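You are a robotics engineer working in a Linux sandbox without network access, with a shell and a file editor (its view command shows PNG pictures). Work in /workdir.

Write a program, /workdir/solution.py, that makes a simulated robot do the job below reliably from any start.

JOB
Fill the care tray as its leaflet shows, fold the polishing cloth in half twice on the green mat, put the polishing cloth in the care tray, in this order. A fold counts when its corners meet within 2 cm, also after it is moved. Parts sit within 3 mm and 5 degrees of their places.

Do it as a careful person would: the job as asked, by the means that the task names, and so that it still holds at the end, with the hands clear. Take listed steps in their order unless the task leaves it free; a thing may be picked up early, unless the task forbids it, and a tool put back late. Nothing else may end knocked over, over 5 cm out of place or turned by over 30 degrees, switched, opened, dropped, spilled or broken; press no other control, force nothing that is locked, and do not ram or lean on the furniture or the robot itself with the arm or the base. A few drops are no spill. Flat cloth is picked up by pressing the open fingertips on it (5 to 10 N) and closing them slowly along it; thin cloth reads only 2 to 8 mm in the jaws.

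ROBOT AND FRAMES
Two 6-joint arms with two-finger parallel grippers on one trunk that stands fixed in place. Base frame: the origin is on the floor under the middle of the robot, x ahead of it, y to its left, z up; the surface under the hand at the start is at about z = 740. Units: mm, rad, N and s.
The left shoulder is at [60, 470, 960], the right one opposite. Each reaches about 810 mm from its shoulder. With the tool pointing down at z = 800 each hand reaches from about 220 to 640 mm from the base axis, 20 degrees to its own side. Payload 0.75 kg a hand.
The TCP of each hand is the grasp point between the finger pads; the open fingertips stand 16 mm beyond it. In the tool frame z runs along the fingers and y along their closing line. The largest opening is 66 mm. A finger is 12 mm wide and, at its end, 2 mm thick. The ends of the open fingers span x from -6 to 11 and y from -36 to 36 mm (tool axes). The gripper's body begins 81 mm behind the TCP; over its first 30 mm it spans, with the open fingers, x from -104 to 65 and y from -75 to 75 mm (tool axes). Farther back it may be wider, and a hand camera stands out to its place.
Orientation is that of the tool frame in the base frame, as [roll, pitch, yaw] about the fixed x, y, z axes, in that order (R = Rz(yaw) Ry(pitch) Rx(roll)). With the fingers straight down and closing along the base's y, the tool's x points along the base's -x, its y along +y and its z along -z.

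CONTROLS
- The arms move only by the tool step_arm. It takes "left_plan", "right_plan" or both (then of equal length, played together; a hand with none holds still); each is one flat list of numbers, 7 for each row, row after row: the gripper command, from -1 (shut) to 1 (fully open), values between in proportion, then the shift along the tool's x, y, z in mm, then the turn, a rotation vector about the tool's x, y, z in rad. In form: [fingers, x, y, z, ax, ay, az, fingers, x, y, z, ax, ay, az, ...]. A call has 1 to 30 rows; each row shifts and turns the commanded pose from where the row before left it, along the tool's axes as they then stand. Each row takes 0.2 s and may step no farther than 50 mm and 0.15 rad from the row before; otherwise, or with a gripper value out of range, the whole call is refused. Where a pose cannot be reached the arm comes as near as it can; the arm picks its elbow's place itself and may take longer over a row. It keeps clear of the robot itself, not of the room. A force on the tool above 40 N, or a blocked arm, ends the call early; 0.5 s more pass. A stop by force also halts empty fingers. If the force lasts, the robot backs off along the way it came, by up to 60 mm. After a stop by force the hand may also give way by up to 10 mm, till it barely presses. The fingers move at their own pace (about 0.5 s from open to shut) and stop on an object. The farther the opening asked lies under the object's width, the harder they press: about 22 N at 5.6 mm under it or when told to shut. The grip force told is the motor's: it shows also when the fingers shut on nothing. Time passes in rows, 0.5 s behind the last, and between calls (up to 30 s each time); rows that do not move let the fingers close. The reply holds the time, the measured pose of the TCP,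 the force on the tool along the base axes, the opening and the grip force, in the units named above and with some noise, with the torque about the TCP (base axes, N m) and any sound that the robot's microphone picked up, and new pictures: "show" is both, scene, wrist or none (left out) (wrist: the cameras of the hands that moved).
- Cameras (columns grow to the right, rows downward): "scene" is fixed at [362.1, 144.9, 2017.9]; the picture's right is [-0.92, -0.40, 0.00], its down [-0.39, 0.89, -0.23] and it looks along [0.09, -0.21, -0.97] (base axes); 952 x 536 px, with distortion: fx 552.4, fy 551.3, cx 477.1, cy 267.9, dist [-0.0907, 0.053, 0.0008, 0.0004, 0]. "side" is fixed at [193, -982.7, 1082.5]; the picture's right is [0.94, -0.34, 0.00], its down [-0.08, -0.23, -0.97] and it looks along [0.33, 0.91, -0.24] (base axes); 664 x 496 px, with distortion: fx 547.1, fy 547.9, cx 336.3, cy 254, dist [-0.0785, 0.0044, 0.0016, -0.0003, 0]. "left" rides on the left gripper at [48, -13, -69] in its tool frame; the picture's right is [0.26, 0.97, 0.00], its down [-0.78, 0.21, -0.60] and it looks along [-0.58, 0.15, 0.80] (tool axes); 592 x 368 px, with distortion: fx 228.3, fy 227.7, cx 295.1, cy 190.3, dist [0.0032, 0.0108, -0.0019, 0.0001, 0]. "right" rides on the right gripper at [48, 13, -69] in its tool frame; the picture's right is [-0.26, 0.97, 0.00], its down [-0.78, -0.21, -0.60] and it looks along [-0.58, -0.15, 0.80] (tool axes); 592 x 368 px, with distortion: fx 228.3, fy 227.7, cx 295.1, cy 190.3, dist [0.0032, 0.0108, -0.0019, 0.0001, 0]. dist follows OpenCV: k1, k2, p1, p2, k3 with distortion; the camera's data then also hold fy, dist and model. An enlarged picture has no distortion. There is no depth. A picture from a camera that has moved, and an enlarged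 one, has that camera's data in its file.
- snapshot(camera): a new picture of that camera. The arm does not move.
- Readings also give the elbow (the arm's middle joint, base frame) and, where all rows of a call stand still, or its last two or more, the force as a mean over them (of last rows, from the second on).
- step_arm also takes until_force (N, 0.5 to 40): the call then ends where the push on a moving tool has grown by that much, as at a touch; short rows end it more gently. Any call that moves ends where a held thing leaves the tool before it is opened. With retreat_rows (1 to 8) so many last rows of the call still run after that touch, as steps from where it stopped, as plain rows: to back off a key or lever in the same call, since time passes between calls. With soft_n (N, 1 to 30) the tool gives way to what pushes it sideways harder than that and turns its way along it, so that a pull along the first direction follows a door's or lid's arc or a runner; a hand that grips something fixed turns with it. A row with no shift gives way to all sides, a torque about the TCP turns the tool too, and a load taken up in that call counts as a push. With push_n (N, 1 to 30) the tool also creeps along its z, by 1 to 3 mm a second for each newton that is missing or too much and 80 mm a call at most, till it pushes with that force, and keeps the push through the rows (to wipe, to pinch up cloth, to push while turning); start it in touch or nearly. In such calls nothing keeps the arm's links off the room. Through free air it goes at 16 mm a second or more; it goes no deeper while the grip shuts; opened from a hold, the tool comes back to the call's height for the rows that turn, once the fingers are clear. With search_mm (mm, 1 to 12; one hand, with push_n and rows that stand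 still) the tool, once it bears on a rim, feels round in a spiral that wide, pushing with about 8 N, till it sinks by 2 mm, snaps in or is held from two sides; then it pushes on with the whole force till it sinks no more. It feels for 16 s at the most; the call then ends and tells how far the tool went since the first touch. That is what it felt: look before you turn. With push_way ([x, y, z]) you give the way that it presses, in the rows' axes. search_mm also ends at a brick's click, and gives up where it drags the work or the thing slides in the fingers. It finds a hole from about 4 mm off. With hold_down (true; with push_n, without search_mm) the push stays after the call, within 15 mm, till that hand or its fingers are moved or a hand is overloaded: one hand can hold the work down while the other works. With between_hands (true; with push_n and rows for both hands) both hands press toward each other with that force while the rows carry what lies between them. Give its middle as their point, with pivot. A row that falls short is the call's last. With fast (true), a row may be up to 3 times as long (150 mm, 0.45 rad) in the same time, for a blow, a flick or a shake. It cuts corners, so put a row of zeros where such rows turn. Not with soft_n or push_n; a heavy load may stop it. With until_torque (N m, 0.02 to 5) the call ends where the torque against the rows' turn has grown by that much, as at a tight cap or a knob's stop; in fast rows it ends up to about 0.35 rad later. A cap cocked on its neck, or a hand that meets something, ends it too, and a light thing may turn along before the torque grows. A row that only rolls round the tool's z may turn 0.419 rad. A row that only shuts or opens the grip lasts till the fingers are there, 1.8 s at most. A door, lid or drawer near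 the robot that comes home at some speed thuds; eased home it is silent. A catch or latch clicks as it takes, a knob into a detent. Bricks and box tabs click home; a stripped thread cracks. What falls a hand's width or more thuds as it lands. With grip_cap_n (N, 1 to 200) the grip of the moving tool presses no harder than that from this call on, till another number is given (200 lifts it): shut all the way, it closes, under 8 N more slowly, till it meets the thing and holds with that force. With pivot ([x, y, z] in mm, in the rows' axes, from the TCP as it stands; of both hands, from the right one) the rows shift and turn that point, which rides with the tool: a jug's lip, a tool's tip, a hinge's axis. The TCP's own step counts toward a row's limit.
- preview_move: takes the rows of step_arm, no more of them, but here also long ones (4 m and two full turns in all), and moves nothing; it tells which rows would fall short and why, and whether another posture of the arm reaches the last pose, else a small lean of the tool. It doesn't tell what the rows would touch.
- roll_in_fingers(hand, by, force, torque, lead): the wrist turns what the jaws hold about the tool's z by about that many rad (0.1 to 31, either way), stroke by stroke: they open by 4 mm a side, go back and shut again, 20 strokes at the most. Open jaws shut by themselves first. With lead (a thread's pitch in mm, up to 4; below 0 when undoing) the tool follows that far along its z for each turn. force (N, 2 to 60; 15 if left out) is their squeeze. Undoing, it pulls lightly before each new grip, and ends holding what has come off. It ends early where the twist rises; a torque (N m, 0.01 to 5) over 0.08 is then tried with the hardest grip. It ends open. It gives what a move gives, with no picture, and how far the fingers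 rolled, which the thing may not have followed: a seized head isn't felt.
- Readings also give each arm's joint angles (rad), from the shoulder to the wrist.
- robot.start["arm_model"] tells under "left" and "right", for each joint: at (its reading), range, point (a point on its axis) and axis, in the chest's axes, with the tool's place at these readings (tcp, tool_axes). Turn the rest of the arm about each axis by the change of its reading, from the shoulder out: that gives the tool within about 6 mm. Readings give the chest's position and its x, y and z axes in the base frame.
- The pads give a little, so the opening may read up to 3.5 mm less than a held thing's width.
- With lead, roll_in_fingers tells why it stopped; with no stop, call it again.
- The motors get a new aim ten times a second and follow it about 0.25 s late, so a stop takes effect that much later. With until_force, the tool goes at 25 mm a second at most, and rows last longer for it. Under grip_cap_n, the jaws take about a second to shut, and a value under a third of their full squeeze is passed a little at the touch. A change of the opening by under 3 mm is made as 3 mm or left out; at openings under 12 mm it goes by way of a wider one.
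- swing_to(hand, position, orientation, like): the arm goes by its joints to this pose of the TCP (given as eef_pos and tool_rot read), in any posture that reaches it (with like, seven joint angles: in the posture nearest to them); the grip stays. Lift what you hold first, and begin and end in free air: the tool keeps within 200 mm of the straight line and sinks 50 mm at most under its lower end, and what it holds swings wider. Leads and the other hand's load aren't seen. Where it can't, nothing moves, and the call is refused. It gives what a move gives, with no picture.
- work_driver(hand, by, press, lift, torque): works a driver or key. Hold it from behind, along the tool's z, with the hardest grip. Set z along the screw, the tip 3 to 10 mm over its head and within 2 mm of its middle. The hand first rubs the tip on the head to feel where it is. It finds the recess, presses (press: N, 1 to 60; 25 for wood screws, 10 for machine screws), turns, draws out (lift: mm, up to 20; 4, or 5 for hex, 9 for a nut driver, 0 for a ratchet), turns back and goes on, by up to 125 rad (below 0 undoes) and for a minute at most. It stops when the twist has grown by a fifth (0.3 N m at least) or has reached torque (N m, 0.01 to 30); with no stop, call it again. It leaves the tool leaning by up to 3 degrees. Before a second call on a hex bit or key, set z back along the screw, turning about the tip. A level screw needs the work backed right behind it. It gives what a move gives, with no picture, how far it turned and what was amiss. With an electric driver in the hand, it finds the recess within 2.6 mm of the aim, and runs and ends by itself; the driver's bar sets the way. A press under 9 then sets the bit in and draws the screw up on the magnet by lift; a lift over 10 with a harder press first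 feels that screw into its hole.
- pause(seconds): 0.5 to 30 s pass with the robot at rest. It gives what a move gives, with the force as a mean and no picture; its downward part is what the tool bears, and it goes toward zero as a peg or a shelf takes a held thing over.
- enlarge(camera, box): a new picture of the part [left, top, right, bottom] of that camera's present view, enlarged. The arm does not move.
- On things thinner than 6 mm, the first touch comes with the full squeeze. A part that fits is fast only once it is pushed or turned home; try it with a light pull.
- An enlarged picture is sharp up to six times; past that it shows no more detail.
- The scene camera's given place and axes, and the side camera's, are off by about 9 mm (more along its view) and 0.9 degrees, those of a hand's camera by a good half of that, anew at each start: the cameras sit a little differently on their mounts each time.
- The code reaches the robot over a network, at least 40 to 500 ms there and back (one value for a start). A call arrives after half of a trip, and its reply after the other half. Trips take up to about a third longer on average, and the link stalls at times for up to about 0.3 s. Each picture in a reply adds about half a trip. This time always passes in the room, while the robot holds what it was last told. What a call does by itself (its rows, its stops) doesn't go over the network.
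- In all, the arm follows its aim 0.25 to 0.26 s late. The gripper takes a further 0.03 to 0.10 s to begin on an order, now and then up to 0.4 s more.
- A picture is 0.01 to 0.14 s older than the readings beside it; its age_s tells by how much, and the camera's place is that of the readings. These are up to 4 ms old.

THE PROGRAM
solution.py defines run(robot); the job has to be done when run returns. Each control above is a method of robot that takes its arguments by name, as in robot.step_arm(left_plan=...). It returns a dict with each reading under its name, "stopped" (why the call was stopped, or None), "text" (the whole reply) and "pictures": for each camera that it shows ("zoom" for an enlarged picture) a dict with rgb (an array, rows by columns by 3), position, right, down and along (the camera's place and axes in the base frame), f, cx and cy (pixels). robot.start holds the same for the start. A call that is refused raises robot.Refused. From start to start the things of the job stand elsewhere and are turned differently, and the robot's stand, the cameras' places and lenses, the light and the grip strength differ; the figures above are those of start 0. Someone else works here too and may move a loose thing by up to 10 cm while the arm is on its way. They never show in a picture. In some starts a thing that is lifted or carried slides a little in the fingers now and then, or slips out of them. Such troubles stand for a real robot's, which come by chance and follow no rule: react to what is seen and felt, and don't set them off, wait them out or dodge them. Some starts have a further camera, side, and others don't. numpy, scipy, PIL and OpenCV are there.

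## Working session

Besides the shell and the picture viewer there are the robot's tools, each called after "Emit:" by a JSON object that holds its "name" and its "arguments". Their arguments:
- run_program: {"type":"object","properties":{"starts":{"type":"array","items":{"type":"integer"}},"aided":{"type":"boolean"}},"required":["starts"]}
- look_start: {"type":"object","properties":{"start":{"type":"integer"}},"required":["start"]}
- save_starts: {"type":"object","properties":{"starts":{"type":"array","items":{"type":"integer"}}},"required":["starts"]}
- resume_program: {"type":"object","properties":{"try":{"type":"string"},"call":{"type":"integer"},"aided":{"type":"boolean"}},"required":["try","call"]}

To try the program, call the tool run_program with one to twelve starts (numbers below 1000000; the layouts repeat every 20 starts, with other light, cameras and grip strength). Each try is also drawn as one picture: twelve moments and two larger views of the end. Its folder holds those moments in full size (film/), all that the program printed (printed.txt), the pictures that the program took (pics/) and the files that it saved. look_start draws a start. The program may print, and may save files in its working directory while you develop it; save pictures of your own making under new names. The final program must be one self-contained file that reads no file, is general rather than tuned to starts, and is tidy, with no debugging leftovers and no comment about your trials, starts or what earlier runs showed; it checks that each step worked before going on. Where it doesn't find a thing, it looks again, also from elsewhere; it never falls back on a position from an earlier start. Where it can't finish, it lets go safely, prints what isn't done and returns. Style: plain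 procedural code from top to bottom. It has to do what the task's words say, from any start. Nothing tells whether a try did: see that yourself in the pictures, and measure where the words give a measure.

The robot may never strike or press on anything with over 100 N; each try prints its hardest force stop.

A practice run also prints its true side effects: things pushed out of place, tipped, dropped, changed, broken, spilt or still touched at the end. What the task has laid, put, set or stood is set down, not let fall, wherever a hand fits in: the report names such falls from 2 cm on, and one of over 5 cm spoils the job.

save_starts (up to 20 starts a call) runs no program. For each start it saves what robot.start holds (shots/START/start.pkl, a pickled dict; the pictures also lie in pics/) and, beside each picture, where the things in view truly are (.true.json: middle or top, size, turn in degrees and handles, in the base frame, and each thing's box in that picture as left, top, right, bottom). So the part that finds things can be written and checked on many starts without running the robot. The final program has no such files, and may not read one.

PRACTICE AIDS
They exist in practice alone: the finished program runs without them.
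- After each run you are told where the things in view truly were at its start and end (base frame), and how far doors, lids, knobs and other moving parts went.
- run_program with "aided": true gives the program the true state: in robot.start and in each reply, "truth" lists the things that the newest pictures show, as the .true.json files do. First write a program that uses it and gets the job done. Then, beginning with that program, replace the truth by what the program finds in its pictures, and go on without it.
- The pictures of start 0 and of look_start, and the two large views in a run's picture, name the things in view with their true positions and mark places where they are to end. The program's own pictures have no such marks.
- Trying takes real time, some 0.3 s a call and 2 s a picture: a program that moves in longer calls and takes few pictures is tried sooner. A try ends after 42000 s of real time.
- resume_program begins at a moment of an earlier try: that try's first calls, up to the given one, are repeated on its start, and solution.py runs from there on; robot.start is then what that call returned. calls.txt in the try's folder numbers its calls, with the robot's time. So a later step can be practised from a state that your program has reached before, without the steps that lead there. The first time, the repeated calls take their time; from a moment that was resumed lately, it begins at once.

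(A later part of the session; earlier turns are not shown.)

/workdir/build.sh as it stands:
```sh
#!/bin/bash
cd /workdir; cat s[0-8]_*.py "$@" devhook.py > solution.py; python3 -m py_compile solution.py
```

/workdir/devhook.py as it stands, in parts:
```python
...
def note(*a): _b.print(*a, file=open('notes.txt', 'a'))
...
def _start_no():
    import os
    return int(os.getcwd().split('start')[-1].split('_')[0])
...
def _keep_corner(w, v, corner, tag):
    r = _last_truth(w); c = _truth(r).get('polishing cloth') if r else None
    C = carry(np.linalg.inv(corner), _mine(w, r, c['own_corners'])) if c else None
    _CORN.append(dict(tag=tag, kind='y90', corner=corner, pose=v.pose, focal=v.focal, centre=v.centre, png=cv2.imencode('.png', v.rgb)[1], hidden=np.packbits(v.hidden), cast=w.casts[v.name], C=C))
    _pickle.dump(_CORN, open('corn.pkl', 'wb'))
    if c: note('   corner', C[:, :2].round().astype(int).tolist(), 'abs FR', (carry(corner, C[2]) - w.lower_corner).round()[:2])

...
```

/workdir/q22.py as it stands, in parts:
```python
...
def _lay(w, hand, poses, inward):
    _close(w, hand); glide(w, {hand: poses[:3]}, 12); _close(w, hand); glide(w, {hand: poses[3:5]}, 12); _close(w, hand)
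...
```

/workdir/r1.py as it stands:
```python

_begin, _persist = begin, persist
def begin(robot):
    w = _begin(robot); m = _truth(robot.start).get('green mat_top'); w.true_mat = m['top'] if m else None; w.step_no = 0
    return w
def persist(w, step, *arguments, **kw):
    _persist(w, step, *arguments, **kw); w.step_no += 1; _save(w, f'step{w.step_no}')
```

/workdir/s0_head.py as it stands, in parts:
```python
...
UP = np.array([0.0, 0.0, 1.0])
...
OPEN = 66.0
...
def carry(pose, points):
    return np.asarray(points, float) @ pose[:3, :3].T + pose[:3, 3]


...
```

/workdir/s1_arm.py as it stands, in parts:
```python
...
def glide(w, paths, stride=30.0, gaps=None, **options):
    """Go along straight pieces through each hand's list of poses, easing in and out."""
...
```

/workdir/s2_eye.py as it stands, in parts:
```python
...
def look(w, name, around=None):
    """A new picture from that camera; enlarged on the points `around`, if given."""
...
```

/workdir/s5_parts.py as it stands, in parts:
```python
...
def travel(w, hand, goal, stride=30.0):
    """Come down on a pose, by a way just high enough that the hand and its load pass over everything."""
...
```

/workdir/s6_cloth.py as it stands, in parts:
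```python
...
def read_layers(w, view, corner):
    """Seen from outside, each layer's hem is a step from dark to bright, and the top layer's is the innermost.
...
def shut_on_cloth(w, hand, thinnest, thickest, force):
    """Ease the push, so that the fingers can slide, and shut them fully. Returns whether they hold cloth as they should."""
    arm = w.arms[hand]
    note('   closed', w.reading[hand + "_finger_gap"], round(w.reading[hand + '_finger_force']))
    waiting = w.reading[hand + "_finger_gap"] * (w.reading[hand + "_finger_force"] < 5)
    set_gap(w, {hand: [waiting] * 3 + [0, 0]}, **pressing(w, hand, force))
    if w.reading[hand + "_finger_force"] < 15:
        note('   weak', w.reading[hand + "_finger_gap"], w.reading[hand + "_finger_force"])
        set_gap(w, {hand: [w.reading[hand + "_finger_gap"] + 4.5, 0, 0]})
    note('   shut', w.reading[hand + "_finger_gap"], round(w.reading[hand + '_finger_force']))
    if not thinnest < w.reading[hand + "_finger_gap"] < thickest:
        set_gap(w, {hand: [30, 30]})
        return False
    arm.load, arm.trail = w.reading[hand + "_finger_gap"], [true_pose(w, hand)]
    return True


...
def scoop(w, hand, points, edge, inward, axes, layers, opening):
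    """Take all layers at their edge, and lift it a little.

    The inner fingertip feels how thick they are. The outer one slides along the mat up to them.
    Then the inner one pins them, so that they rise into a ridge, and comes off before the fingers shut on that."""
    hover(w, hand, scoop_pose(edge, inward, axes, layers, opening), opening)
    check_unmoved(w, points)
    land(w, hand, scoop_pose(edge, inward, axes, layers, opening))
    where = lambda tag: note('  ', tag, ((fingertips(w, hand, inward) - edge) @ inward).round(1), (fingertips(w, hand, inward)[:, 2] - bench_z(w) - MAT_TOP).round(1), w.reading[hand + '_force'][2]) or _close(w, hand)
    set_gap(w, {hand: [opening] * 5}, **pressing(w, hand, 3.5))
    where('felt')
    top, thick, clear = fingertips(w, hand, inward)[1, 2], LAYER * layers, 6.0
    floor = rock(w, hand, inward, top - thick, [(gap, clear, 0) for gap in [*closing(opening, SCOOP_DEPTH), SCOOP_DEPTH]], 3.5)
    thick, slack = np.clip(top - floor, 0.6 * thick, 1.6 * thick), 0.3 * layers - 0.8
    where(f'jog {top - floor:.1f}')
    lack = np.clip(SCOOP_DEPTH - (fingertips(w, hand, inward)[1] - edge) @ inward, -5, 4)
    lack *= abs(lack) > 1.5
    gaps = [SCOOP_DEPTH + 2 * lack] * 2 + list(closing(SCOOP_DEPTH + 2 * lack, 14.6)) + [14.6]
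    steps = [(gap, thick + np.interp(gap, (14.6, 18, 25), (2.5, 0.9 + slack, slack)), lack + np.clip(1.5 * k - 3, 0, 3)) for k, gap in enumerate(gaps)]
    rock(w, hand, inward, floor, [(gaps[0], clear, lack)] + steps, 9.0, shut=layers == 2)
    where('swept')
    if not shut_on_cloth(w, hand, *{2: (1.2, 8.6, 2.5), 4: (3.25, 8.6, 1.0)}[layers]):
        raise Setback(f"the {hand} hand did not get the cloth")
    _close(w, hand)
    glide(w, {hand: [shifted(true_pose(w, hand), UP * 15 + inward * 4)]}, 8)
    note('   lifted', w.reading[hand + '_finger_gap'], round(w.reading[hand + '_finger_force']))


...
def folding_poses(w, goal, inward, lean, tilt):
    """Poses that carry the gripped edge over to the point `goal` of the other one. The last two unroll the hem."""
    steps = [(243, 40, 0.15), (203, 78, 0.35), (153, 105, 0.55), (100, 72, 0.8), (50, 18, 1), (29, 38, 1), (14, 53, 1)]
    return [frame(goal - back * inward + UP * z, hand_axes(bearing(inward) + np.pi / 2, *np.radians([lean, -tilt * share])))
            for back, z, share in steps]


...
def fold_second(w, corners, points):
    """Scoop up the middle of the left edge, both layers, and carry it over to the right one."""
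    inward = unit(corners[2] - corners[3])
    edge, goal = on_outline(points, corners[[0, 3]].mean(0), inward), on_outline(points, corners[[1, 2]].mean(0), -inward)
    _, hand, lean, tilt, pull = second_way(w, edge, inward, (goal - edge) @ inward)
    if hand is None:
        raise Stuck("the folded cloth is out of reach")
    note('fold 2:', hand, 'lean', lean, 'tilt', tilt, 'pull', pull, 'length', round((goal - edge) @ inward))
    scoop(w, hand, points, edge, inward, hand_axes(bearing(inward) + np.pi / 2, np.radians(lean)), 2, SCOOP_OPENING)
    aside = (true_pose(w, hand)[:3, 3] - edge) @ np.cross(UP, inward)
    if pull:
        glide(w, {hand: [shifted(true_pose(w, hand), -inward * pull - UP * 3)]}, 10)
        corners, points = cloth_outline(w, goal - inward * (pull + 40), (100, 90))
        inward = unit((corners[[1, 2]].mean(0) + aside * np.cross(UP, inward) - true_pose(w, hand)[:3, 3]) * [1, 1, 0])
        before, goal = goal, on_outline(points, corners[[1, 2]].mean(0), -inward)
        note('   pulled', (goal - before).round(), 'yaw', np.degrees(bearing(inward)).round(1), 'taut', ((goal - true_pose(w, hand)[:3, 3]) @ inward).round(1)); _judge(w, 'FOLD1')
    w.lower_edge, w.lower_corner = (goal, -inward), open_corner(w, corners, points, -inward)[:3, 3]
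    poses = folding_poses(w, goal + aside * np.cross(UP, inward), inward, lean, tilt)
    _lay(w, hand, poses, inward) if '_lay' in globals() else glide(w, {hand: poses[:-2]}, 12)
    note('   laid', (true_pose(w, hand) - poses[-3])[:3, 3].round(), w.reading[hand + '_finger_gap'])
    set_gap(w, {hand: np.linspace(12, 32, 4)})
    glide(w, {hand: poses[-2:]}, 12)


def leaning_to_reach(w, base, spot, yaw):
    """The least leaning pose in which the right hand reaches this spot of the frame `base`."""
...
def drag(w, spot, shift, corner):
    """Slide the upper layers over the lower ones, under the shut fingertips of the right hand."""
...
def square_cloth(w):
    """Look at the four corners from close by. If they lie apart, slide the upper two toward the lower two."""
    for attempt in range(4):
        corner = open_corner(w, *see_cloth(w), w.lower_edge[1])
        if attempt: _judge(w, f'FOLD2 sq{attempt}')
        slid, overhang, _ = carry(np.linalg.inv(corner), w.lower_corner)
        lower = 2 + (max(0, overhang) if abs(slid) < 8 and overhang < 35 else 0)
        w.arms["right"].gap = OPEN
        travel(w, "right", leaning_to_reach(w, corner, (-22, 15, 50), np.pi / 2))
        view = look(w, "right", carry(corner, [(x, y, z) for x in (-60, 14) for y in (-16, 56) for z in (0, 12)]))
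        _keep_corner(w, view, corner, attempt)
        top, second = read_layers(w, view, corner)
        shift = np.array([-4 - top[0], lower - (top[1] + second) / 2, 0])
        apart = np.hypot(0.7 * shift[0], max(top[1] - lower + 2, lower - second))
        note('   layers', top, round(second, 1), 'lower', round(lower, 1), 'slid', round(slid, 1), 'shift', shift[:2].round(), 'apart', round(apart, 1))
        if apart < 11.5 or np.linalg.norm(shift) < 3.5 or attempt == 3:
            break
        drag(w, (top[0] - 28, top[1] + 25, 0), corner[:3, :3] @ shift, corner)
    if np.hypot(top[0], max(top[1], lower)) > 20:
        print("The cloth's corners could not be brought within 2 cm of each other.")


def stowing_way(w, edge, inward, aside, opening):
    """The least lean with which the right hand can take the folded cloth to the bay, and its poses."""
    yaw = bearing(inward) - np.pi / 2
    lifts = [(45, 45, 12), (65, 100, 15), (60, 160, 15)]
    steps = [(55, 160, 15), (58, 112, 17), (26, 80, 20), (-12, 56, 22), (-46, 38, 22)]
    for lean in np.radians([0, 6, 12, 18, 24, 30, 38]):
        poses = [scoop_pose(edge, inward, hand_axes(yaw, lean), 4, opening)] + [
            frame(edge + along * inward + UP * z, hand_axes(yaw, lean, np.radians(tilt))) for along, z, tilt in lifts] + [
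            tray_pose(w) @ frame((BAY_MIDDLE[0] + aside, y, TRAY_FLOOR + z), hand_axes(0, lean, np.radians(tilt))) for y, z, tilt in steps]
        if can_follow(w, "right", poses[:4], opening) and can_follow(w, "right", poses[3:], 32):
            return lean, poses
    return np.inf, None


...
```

View /workdir/v/a.png

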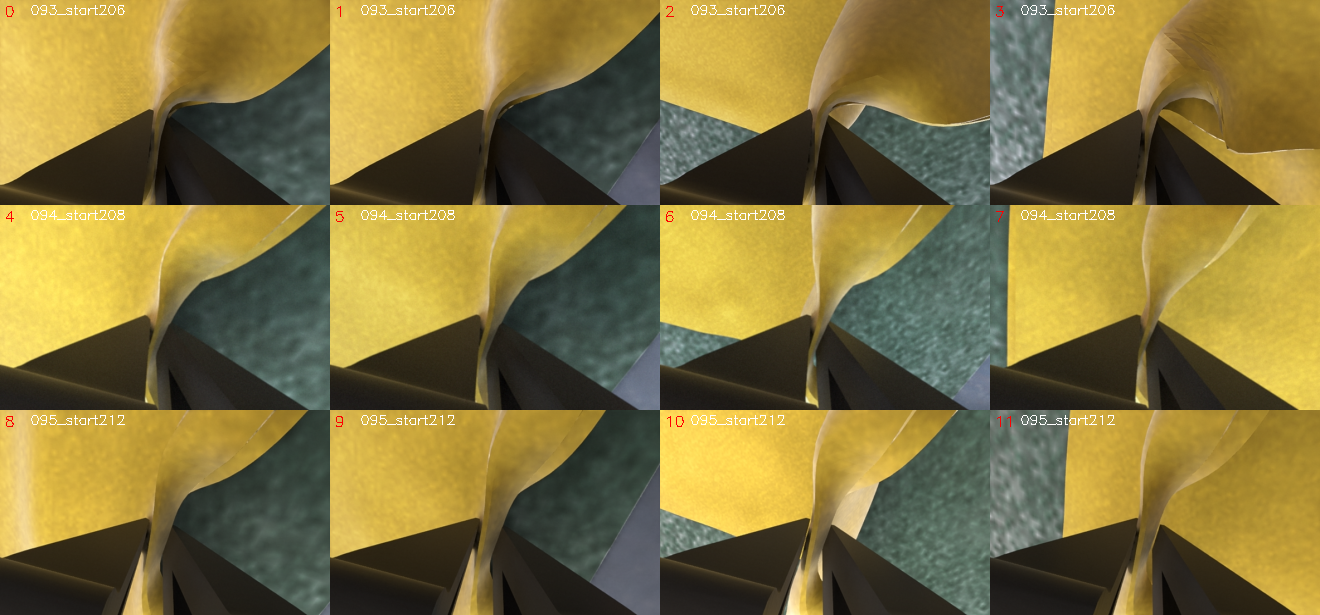

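```bash
cd /workdir && cat > d53.py <<'E'
import glob,re,sys
rows=[]
for d in sorted(sum([glob.glob(f'runs/{r}_*') for r in sys.argv[1:]],[])):
    try: t=open(d+'/notes.txt').read()
    except: continue
    for m in re.finditer(r'carry: (.*?)\n(.*?)(?=carry|\Z)',t,re.S):
        b=m[2]; g=lambda p:(re.findall(p,b) or [''])
        sw=g(r'swept \[(.*?)\] \[(.*?)\] (\S+)')[0]; felt=g(r'felt \[(.*?)\] \[(.*?)\] (\S+)')[0]; jog=g(r'jog (\S+) \[(.*?)\] \[(.*?)\] (\S+)')[0]
        if not sw or not jog: continue
        pre=re.findall(r'FOLD2.* worst (\d+) from FR: NR (\[.*?\]) NL (\[.*?\]) FL (\[.*?\])',t[:m.start()]); post=re.findall(r'BAY worst (\d+) from FR: NR (\[.*?\]) NL (\[.*?\]) FL (\[.*?\])',b)
        dl=' '.join(','.join(str(y-x) for x,y in zip(eval(p)[:2],eval(q)[:2])) for p,q in zip(pre[-1][1:],post[0][1:])) if pre and post else ''
        lf=g(r'lifted (\S+ \S+)')[0]; cl=g(r'closed (\S+ \S+)')[0]; sh=g(r'shut (\S+ \S+)')[0]
        rows.append((float(sw[0].split()[1]), re.sub(' +',' ',f"{d[5:8]}_{d[-3:]} oh{m[1].split()[-1]} f {felt[0].split()[1]} j {jog[2].split()[0]} {jog[1].split()[1]} sw {sw[0]} c {cl.split()[0]} s {sh} l {lf.split()[:1]} {pre[-1][0] if pre else ''}->{post[0][0] if post else ''} {dl}")))
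for _,r in sorted(rows): print(r)
E
python3 d53.py 082 085 089 090 091
```

```text
Traceback (most recent call last):
  File "/workdir/d53.py", line 13, in <module>
    rows.append((float(sw[0].split()[1]), re.sub(' +',' ',f"{d[5:8]}_{d[-3:]} oh{m[1].split()[-1]} f {felt[0].split()[1]} j {jog[2].split()[0]} {jog[1].split()[1]} sw {sw[0]} c {cl.split()[0]} s {sh} l {lf.split()[:1]} {pre[-1][0] if pre else ''}->{post[0][0] if post else ''} {dl}")))
                                                                                                                                                                                  ~~~~~~~~~~^^^
IndexError: list index out of range
```

```bash
cd /workdir && sed -i 's/f {felt\[0\].split()\[1\]} j {jog\[2\].split()\[0\]} {jog\[1\].split()\[1\]} sw {sw\[0\]} c {cl.split()\[0\]}/f {felt[0].split()[1]} j {jog[2].split()[0]} {jog[1].split()[1]} sw {sw[0]} c {cl.split()[:1]}/' d53.py && python3 d53.py 082 085 089 090 091 | tr -d "'[]"
```

```text
090_207 oh19.5 f 39.5 j 2. 32.1 sw 25.6 31.2 c 6.1 s 6.3 26 l 5.4 29->37 6,11 10,-1 10,-1
085_185 oh-1.9 f 42.9 j 1.5 39.7 sw 17.3 32.1 c  s 7.4 15 l 6.9 12->13 -3,4 5,3 3,3
089_164 oh0.0 f 42.1 j 0.7 40.4 sw 19. 32.7 c  s 3.0 20 l 3.0 22->173 29,154 9,3 2,3
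090_208 oh-3.5 f 40. j 1.5 36.8 sw 24.3 33.1 c 9.4 s 9.4 28 l  15-> 
082_161 oh-1.2 f 42.2 j 2.6 41. sw 22.4 33.7 c  s 4.2 21 l 3.4 161->182 -1,16 15,19 7,-1
082_167 oh0.0 f 43.3 j 1.5 41.1 sw 22.1 33.9 c  s 3.7 33 l 3.7 25->16 -3,1 11,-7 6,0
085_183 oh-1.4 f 40. j 1.1 35.9 sw 22.2 34.2 c  s 3.5 33 l 3.5 19->20 5,15 10,4 3,4
089_190 oh-0.8 f 39.8 j 1.1 36.7 sw 21.7 34.3 c  s 10.8 21 l 10.8 8->265 20,16 141,-220 67,-215
082_173 oh2.3 f 42.2 j 1.8 38. sw 22.3 35. c  s 3.7 20 l 3.7 20->13 -5,3 11,-7 3,0
082_179 oh-2.2 f 42. j 0.8 40. sw 22.4 35.3 c  s 3.6 33 l 3.6 19->36 -5,22 7,-14 6,-7
082_171 oh-1.0 f 41.9 j 1.2 36.3 sw 20.4 35.4 c  s 3.6 34 l 3.6 27->28 -3,12 10,-5 0,0
085_188 oh-1.5 f 38.7 j 1.7 34.7 sw 22.3 35.8 c  s 4.3 32 l 3.5 10->10 0,6 2,2 4,3
082_168 oh-1.8 f 39.2 j 1.1 33.8 sw 23.7 36.2 c  s 3.9 22 l 3.9 17->17 -5,7 9,-7 8,0
085_191 oh3.1 f 43.6 j 1.2 37.4 sw 24.2 36.4 c  s 3.6 32 l 3.6 24->24 -2,5 5,-1 4,0
082_175 oh-1.5 f 41.7 j 1.1 37.6 sw 24.2 36.5 c  s 3.6 27 l 3.6 13->13 -2,12 13,4 11,5
090_211 oh6.8 f 41.9 j 1.6 38.9 sw 31.2 36.7 c 5.8 s 4.6 24 l 4.5 20->19 -6,5 8,9 6,13
082_163 oh-2.7 f 44.8 j 1. 40.1 sw 24.8 37.3 c  s 4.6 30 l 3.8 20->13 1,3 17,-7 8,-3
090_203 oh-1.2 f 42.5 j 0.9 40.4 sw 29.2 37.3 c 8.6 s 7.8 14 l 7.8 13->12 1,2 7,7 4,4
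090_202 oh8.6 f 43. j 1.4 40.8 sw 29.1 37.5 c 9.1 s 9.1 32 l  9-> 
090_212 oh-1.2 f 41.7 j 1.7 41. sw 33.9 37.7 c 4.0 s 4.0 21 l 4.0 12->10 1,7 3,5 2,5
085_182 oh-0.6 f 43. j 1.6 40.2 sw 25.1 37.8 c  s 4.8 33 l 3.7 17->21 4,11 11,10 8,7
085_187 oh1.8 f 42.9 j 1.8 38.4 sw 24.5 37.8 c  s 4.6 26 l 3.8 21->18 0,6 7,-2 3,2
090_213 oh0.0 f 40.1 j 1.8 35.5 sw 35.4 37.8 c 2.6 s 2.6 23 l 2.6 32->273 7,4 68,-240 67,-230
091_207 oh11.3 f 43.5 j 2.2 35.5 sw 25.4 37.8 c 12.9 s 6.3 22 l 6.1 24->22 3,10 10,3 0,4
090_205 oh-0.9 f 41.5 j 0.9 37.8 sw 34.6 37.9 c 3.6 s 3.6 24 l 3.6 12->9 1,8 5,0 2,-1
090_208 oh-2.1 f 43.3 j 1. 35.6 sw 34.5 38.1 c 3.8 s 3.8 29 l 3.8 15->15 0,2 11,9 4,5
085_184 oh-1.5 f 43. j 1.9 39.1 sw 24.3 38.2 c  s 3.8 33 l 3.8 31->21 4,6 12,0 3,5
090_208 oh2.3 f 41. j 1. 32.5 sw 29.1 39.1 c 10.9 s 10.9 30 l  15-> 
082_170 oh-2.0 f 42.9 j 1. 40.2 sw 26.8 40. c  s 3.9 21 l 3.9 24->30 -6,25 10,9 8,8
090_202 oh0.0 f 42.1 j 1.2 35.9 sw 33.8 40.5 c 7.2 s 6.8 20 l 6.5 9->21 -6,2 11,8 5,4
085_189 oh-1.6 f 40.7 j 1.1 38.2 sw 26.6 40.8 c  s 5.9 10 l 4.0 21->25 2,5 4,8 1,6
085_186 oh-1.1 f 44.1 j 0.8 38.7 sw 28.9 42. c  s 3.7 33 l 3.7 26->24 1,7 7,4 0,5
090_209 oh14.7 f 42.7 j 1.2 35.6 sw 35.8 43.1 c 8.1 s 7.3 11 l 7.3 22->20 -1,2 0,6 -10,11
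```

```bash
cd /workdir && python3 - <<'E'
s=open('s6_cloth.py').read()
s=s.replace('''    _lay(w, hand, poses, inward) if '_lay' in globals() else glide(w, {hand: poses[:-2]}, 12)
''','''    glide(w, {hand: poses[:-2]}, 12)
''')
s=s.replace('''    if w.reading[hand + "_finger_force"] < 15:
''','''    if w.reading[hand + "_finger_force"] < 15 or w.reading[hand + "_finger_gap"] > thickest:
''')
s=s.replace('''    lack *= abs(lack) > 1.5
''','''    lack *= abs(lack) > 1.5 and layers == 4
''')
s=s.replace("lack + np.clip(1.5 * k - 3, 0, 3))","lack + np.clip(1.5 * k - 3, 0, {2: 0.5, 4: 3}[layers]))")
s=s.replace('''9.0, shut=layers == 2)''','''9.0, shut=layers == 2 or _start_no() % 2 == 0)''')
s=s.replace('''    poses = folding_poses(w, goal + aside * np.cross(UP, inward), inward, lean, tilt)
''','''    spare = 10 * (w.reading[hand + "_finger_gap"] < 3.6)
    poses = folding_poses(w, goal + aside * np.cross(UP, inward) - spare * inward, inward, lean, tilt)
''')
a=s.index("        slid, overhang, _ = carry(np.linalg.inv(corner), w.lower_corner)"); b=s.index("def stowing_way")
s=s[:a]+'''        lowest = carry(np.linalg.inv(corner), w.lower_corner)[:2]
        lowest = np.clip(lowest, (-25, 0), (0, 35)) * (-25 < lowest[0] < 8 and -6 < lowest[1] < 35)
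        w.arms["right"].gap = OPEN
        travel(w, "right", leaning_to_reach(w, corner, (-22, 15, 50), np.pi / 2))
        view = look(w, "right", carry(corner, [(x, y, z) for x in (-60, 14) for y in (-16, 56) for z in (0, 12)]))
        _keep_corner(w, view, corner, attempt)
        top, second = read_layers(w, view, corner)
        along, short, overhang = *(top - lowest), lowest[1] - second
        apart = np.hypot(along, max(short, overhang + 4))
        shift = np.array([max(0, -6 - along), min(1 + (overhang - short) / 2, 99 * (overhang > 12)), 0])
        note('   layers', top, round(second, 1), 'lowest', lowest, 'shift', shift[:2].round(), 'apart', round(apart, 1))
        if apart < 13.5 or np.linalg.norm(shift) < 3.5 or attempt == 3:
            break
        drag(w, (top[0] - 28, top[1] + 25, 0), corner[:3, :3] @ shift, corner)
    if apart > 20:
        print("The cloth's corners could not be brought within 2 cm of each other.")


'''+s[b:]
open('s6_cloth.py','w').write(s)
E
./build.sh r1.py
cat > tt.sh <<'E'
#!/bin/bash
# compact whole-job summary
cd /workdir; n=$(ls runs | tail -1 | cut -d_ -f1); for d in runs/${1:-$n}_*; do
echo -n "${d##*start} seat$(grep -c 'checkpoint step[2-8] ' $d/notes.txt) "
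grep -E 'FOLD|swept|lifted|BAY|SETBACK|overhang|layers|limit|!! short' $d/notes.txt | sed -E 's/ top [0-9.]+//; s/from FR: //; s/swept \[ *(\S+) +(\S+) *\].*/sw\2/; s/(FOLD1) gaps ([0-9]+ [0-9]+).*/F1 \2/; s/, /,/g; s/carry: lean ([0-9]+).0 overhang/| oh/; s/lifted /l/; s/SETBACK the /!/; s/SETBACK /!/; s/worst //; s/layers.*shift (\[.*\]) apart/sh\1 ap/; s/!! [0-9]+ stopped.*limit.*/FORCE/; s/!! short.*/SHORT/; s/FOLD2/F2/; s/N[RL] |FL //g' | tr '\n' ' ' | tr -s ' '; grep -E "Error|Stopped|could not" $d/printed.txt | cut -c1-120 | tr '\n' ' '; echo; done
E
chmod +x tt.sh; ./tt.sh 091
```

```text
207 seat0 F1 2 2 sw39. l3.2 12 F2 28 [-1,-3,-2] [-22,-8,11] [-15,-23,4] sh[16. 13.] ap 23.9 F2 sq1 20 [-13,-15,-1] [-13,-1,11] [-5,-16,5] sh[ 7. -7.] ap 18.0 F2 sq2 21 [-15,-14,0] [-4,-1,12] [-1,-16,6] sh[-2. -7.] ap 17.6 F2 sq3 24 [-15,-15,-1] [-9,-10,13] [-6,-23,4] sh[ 1. -6.] ap 15.1 | oh 11.3 sw37.8 l6.1 22 BAY 22 [-12,-5,-2] [1,-7,7] [-6,-19,9] 
```

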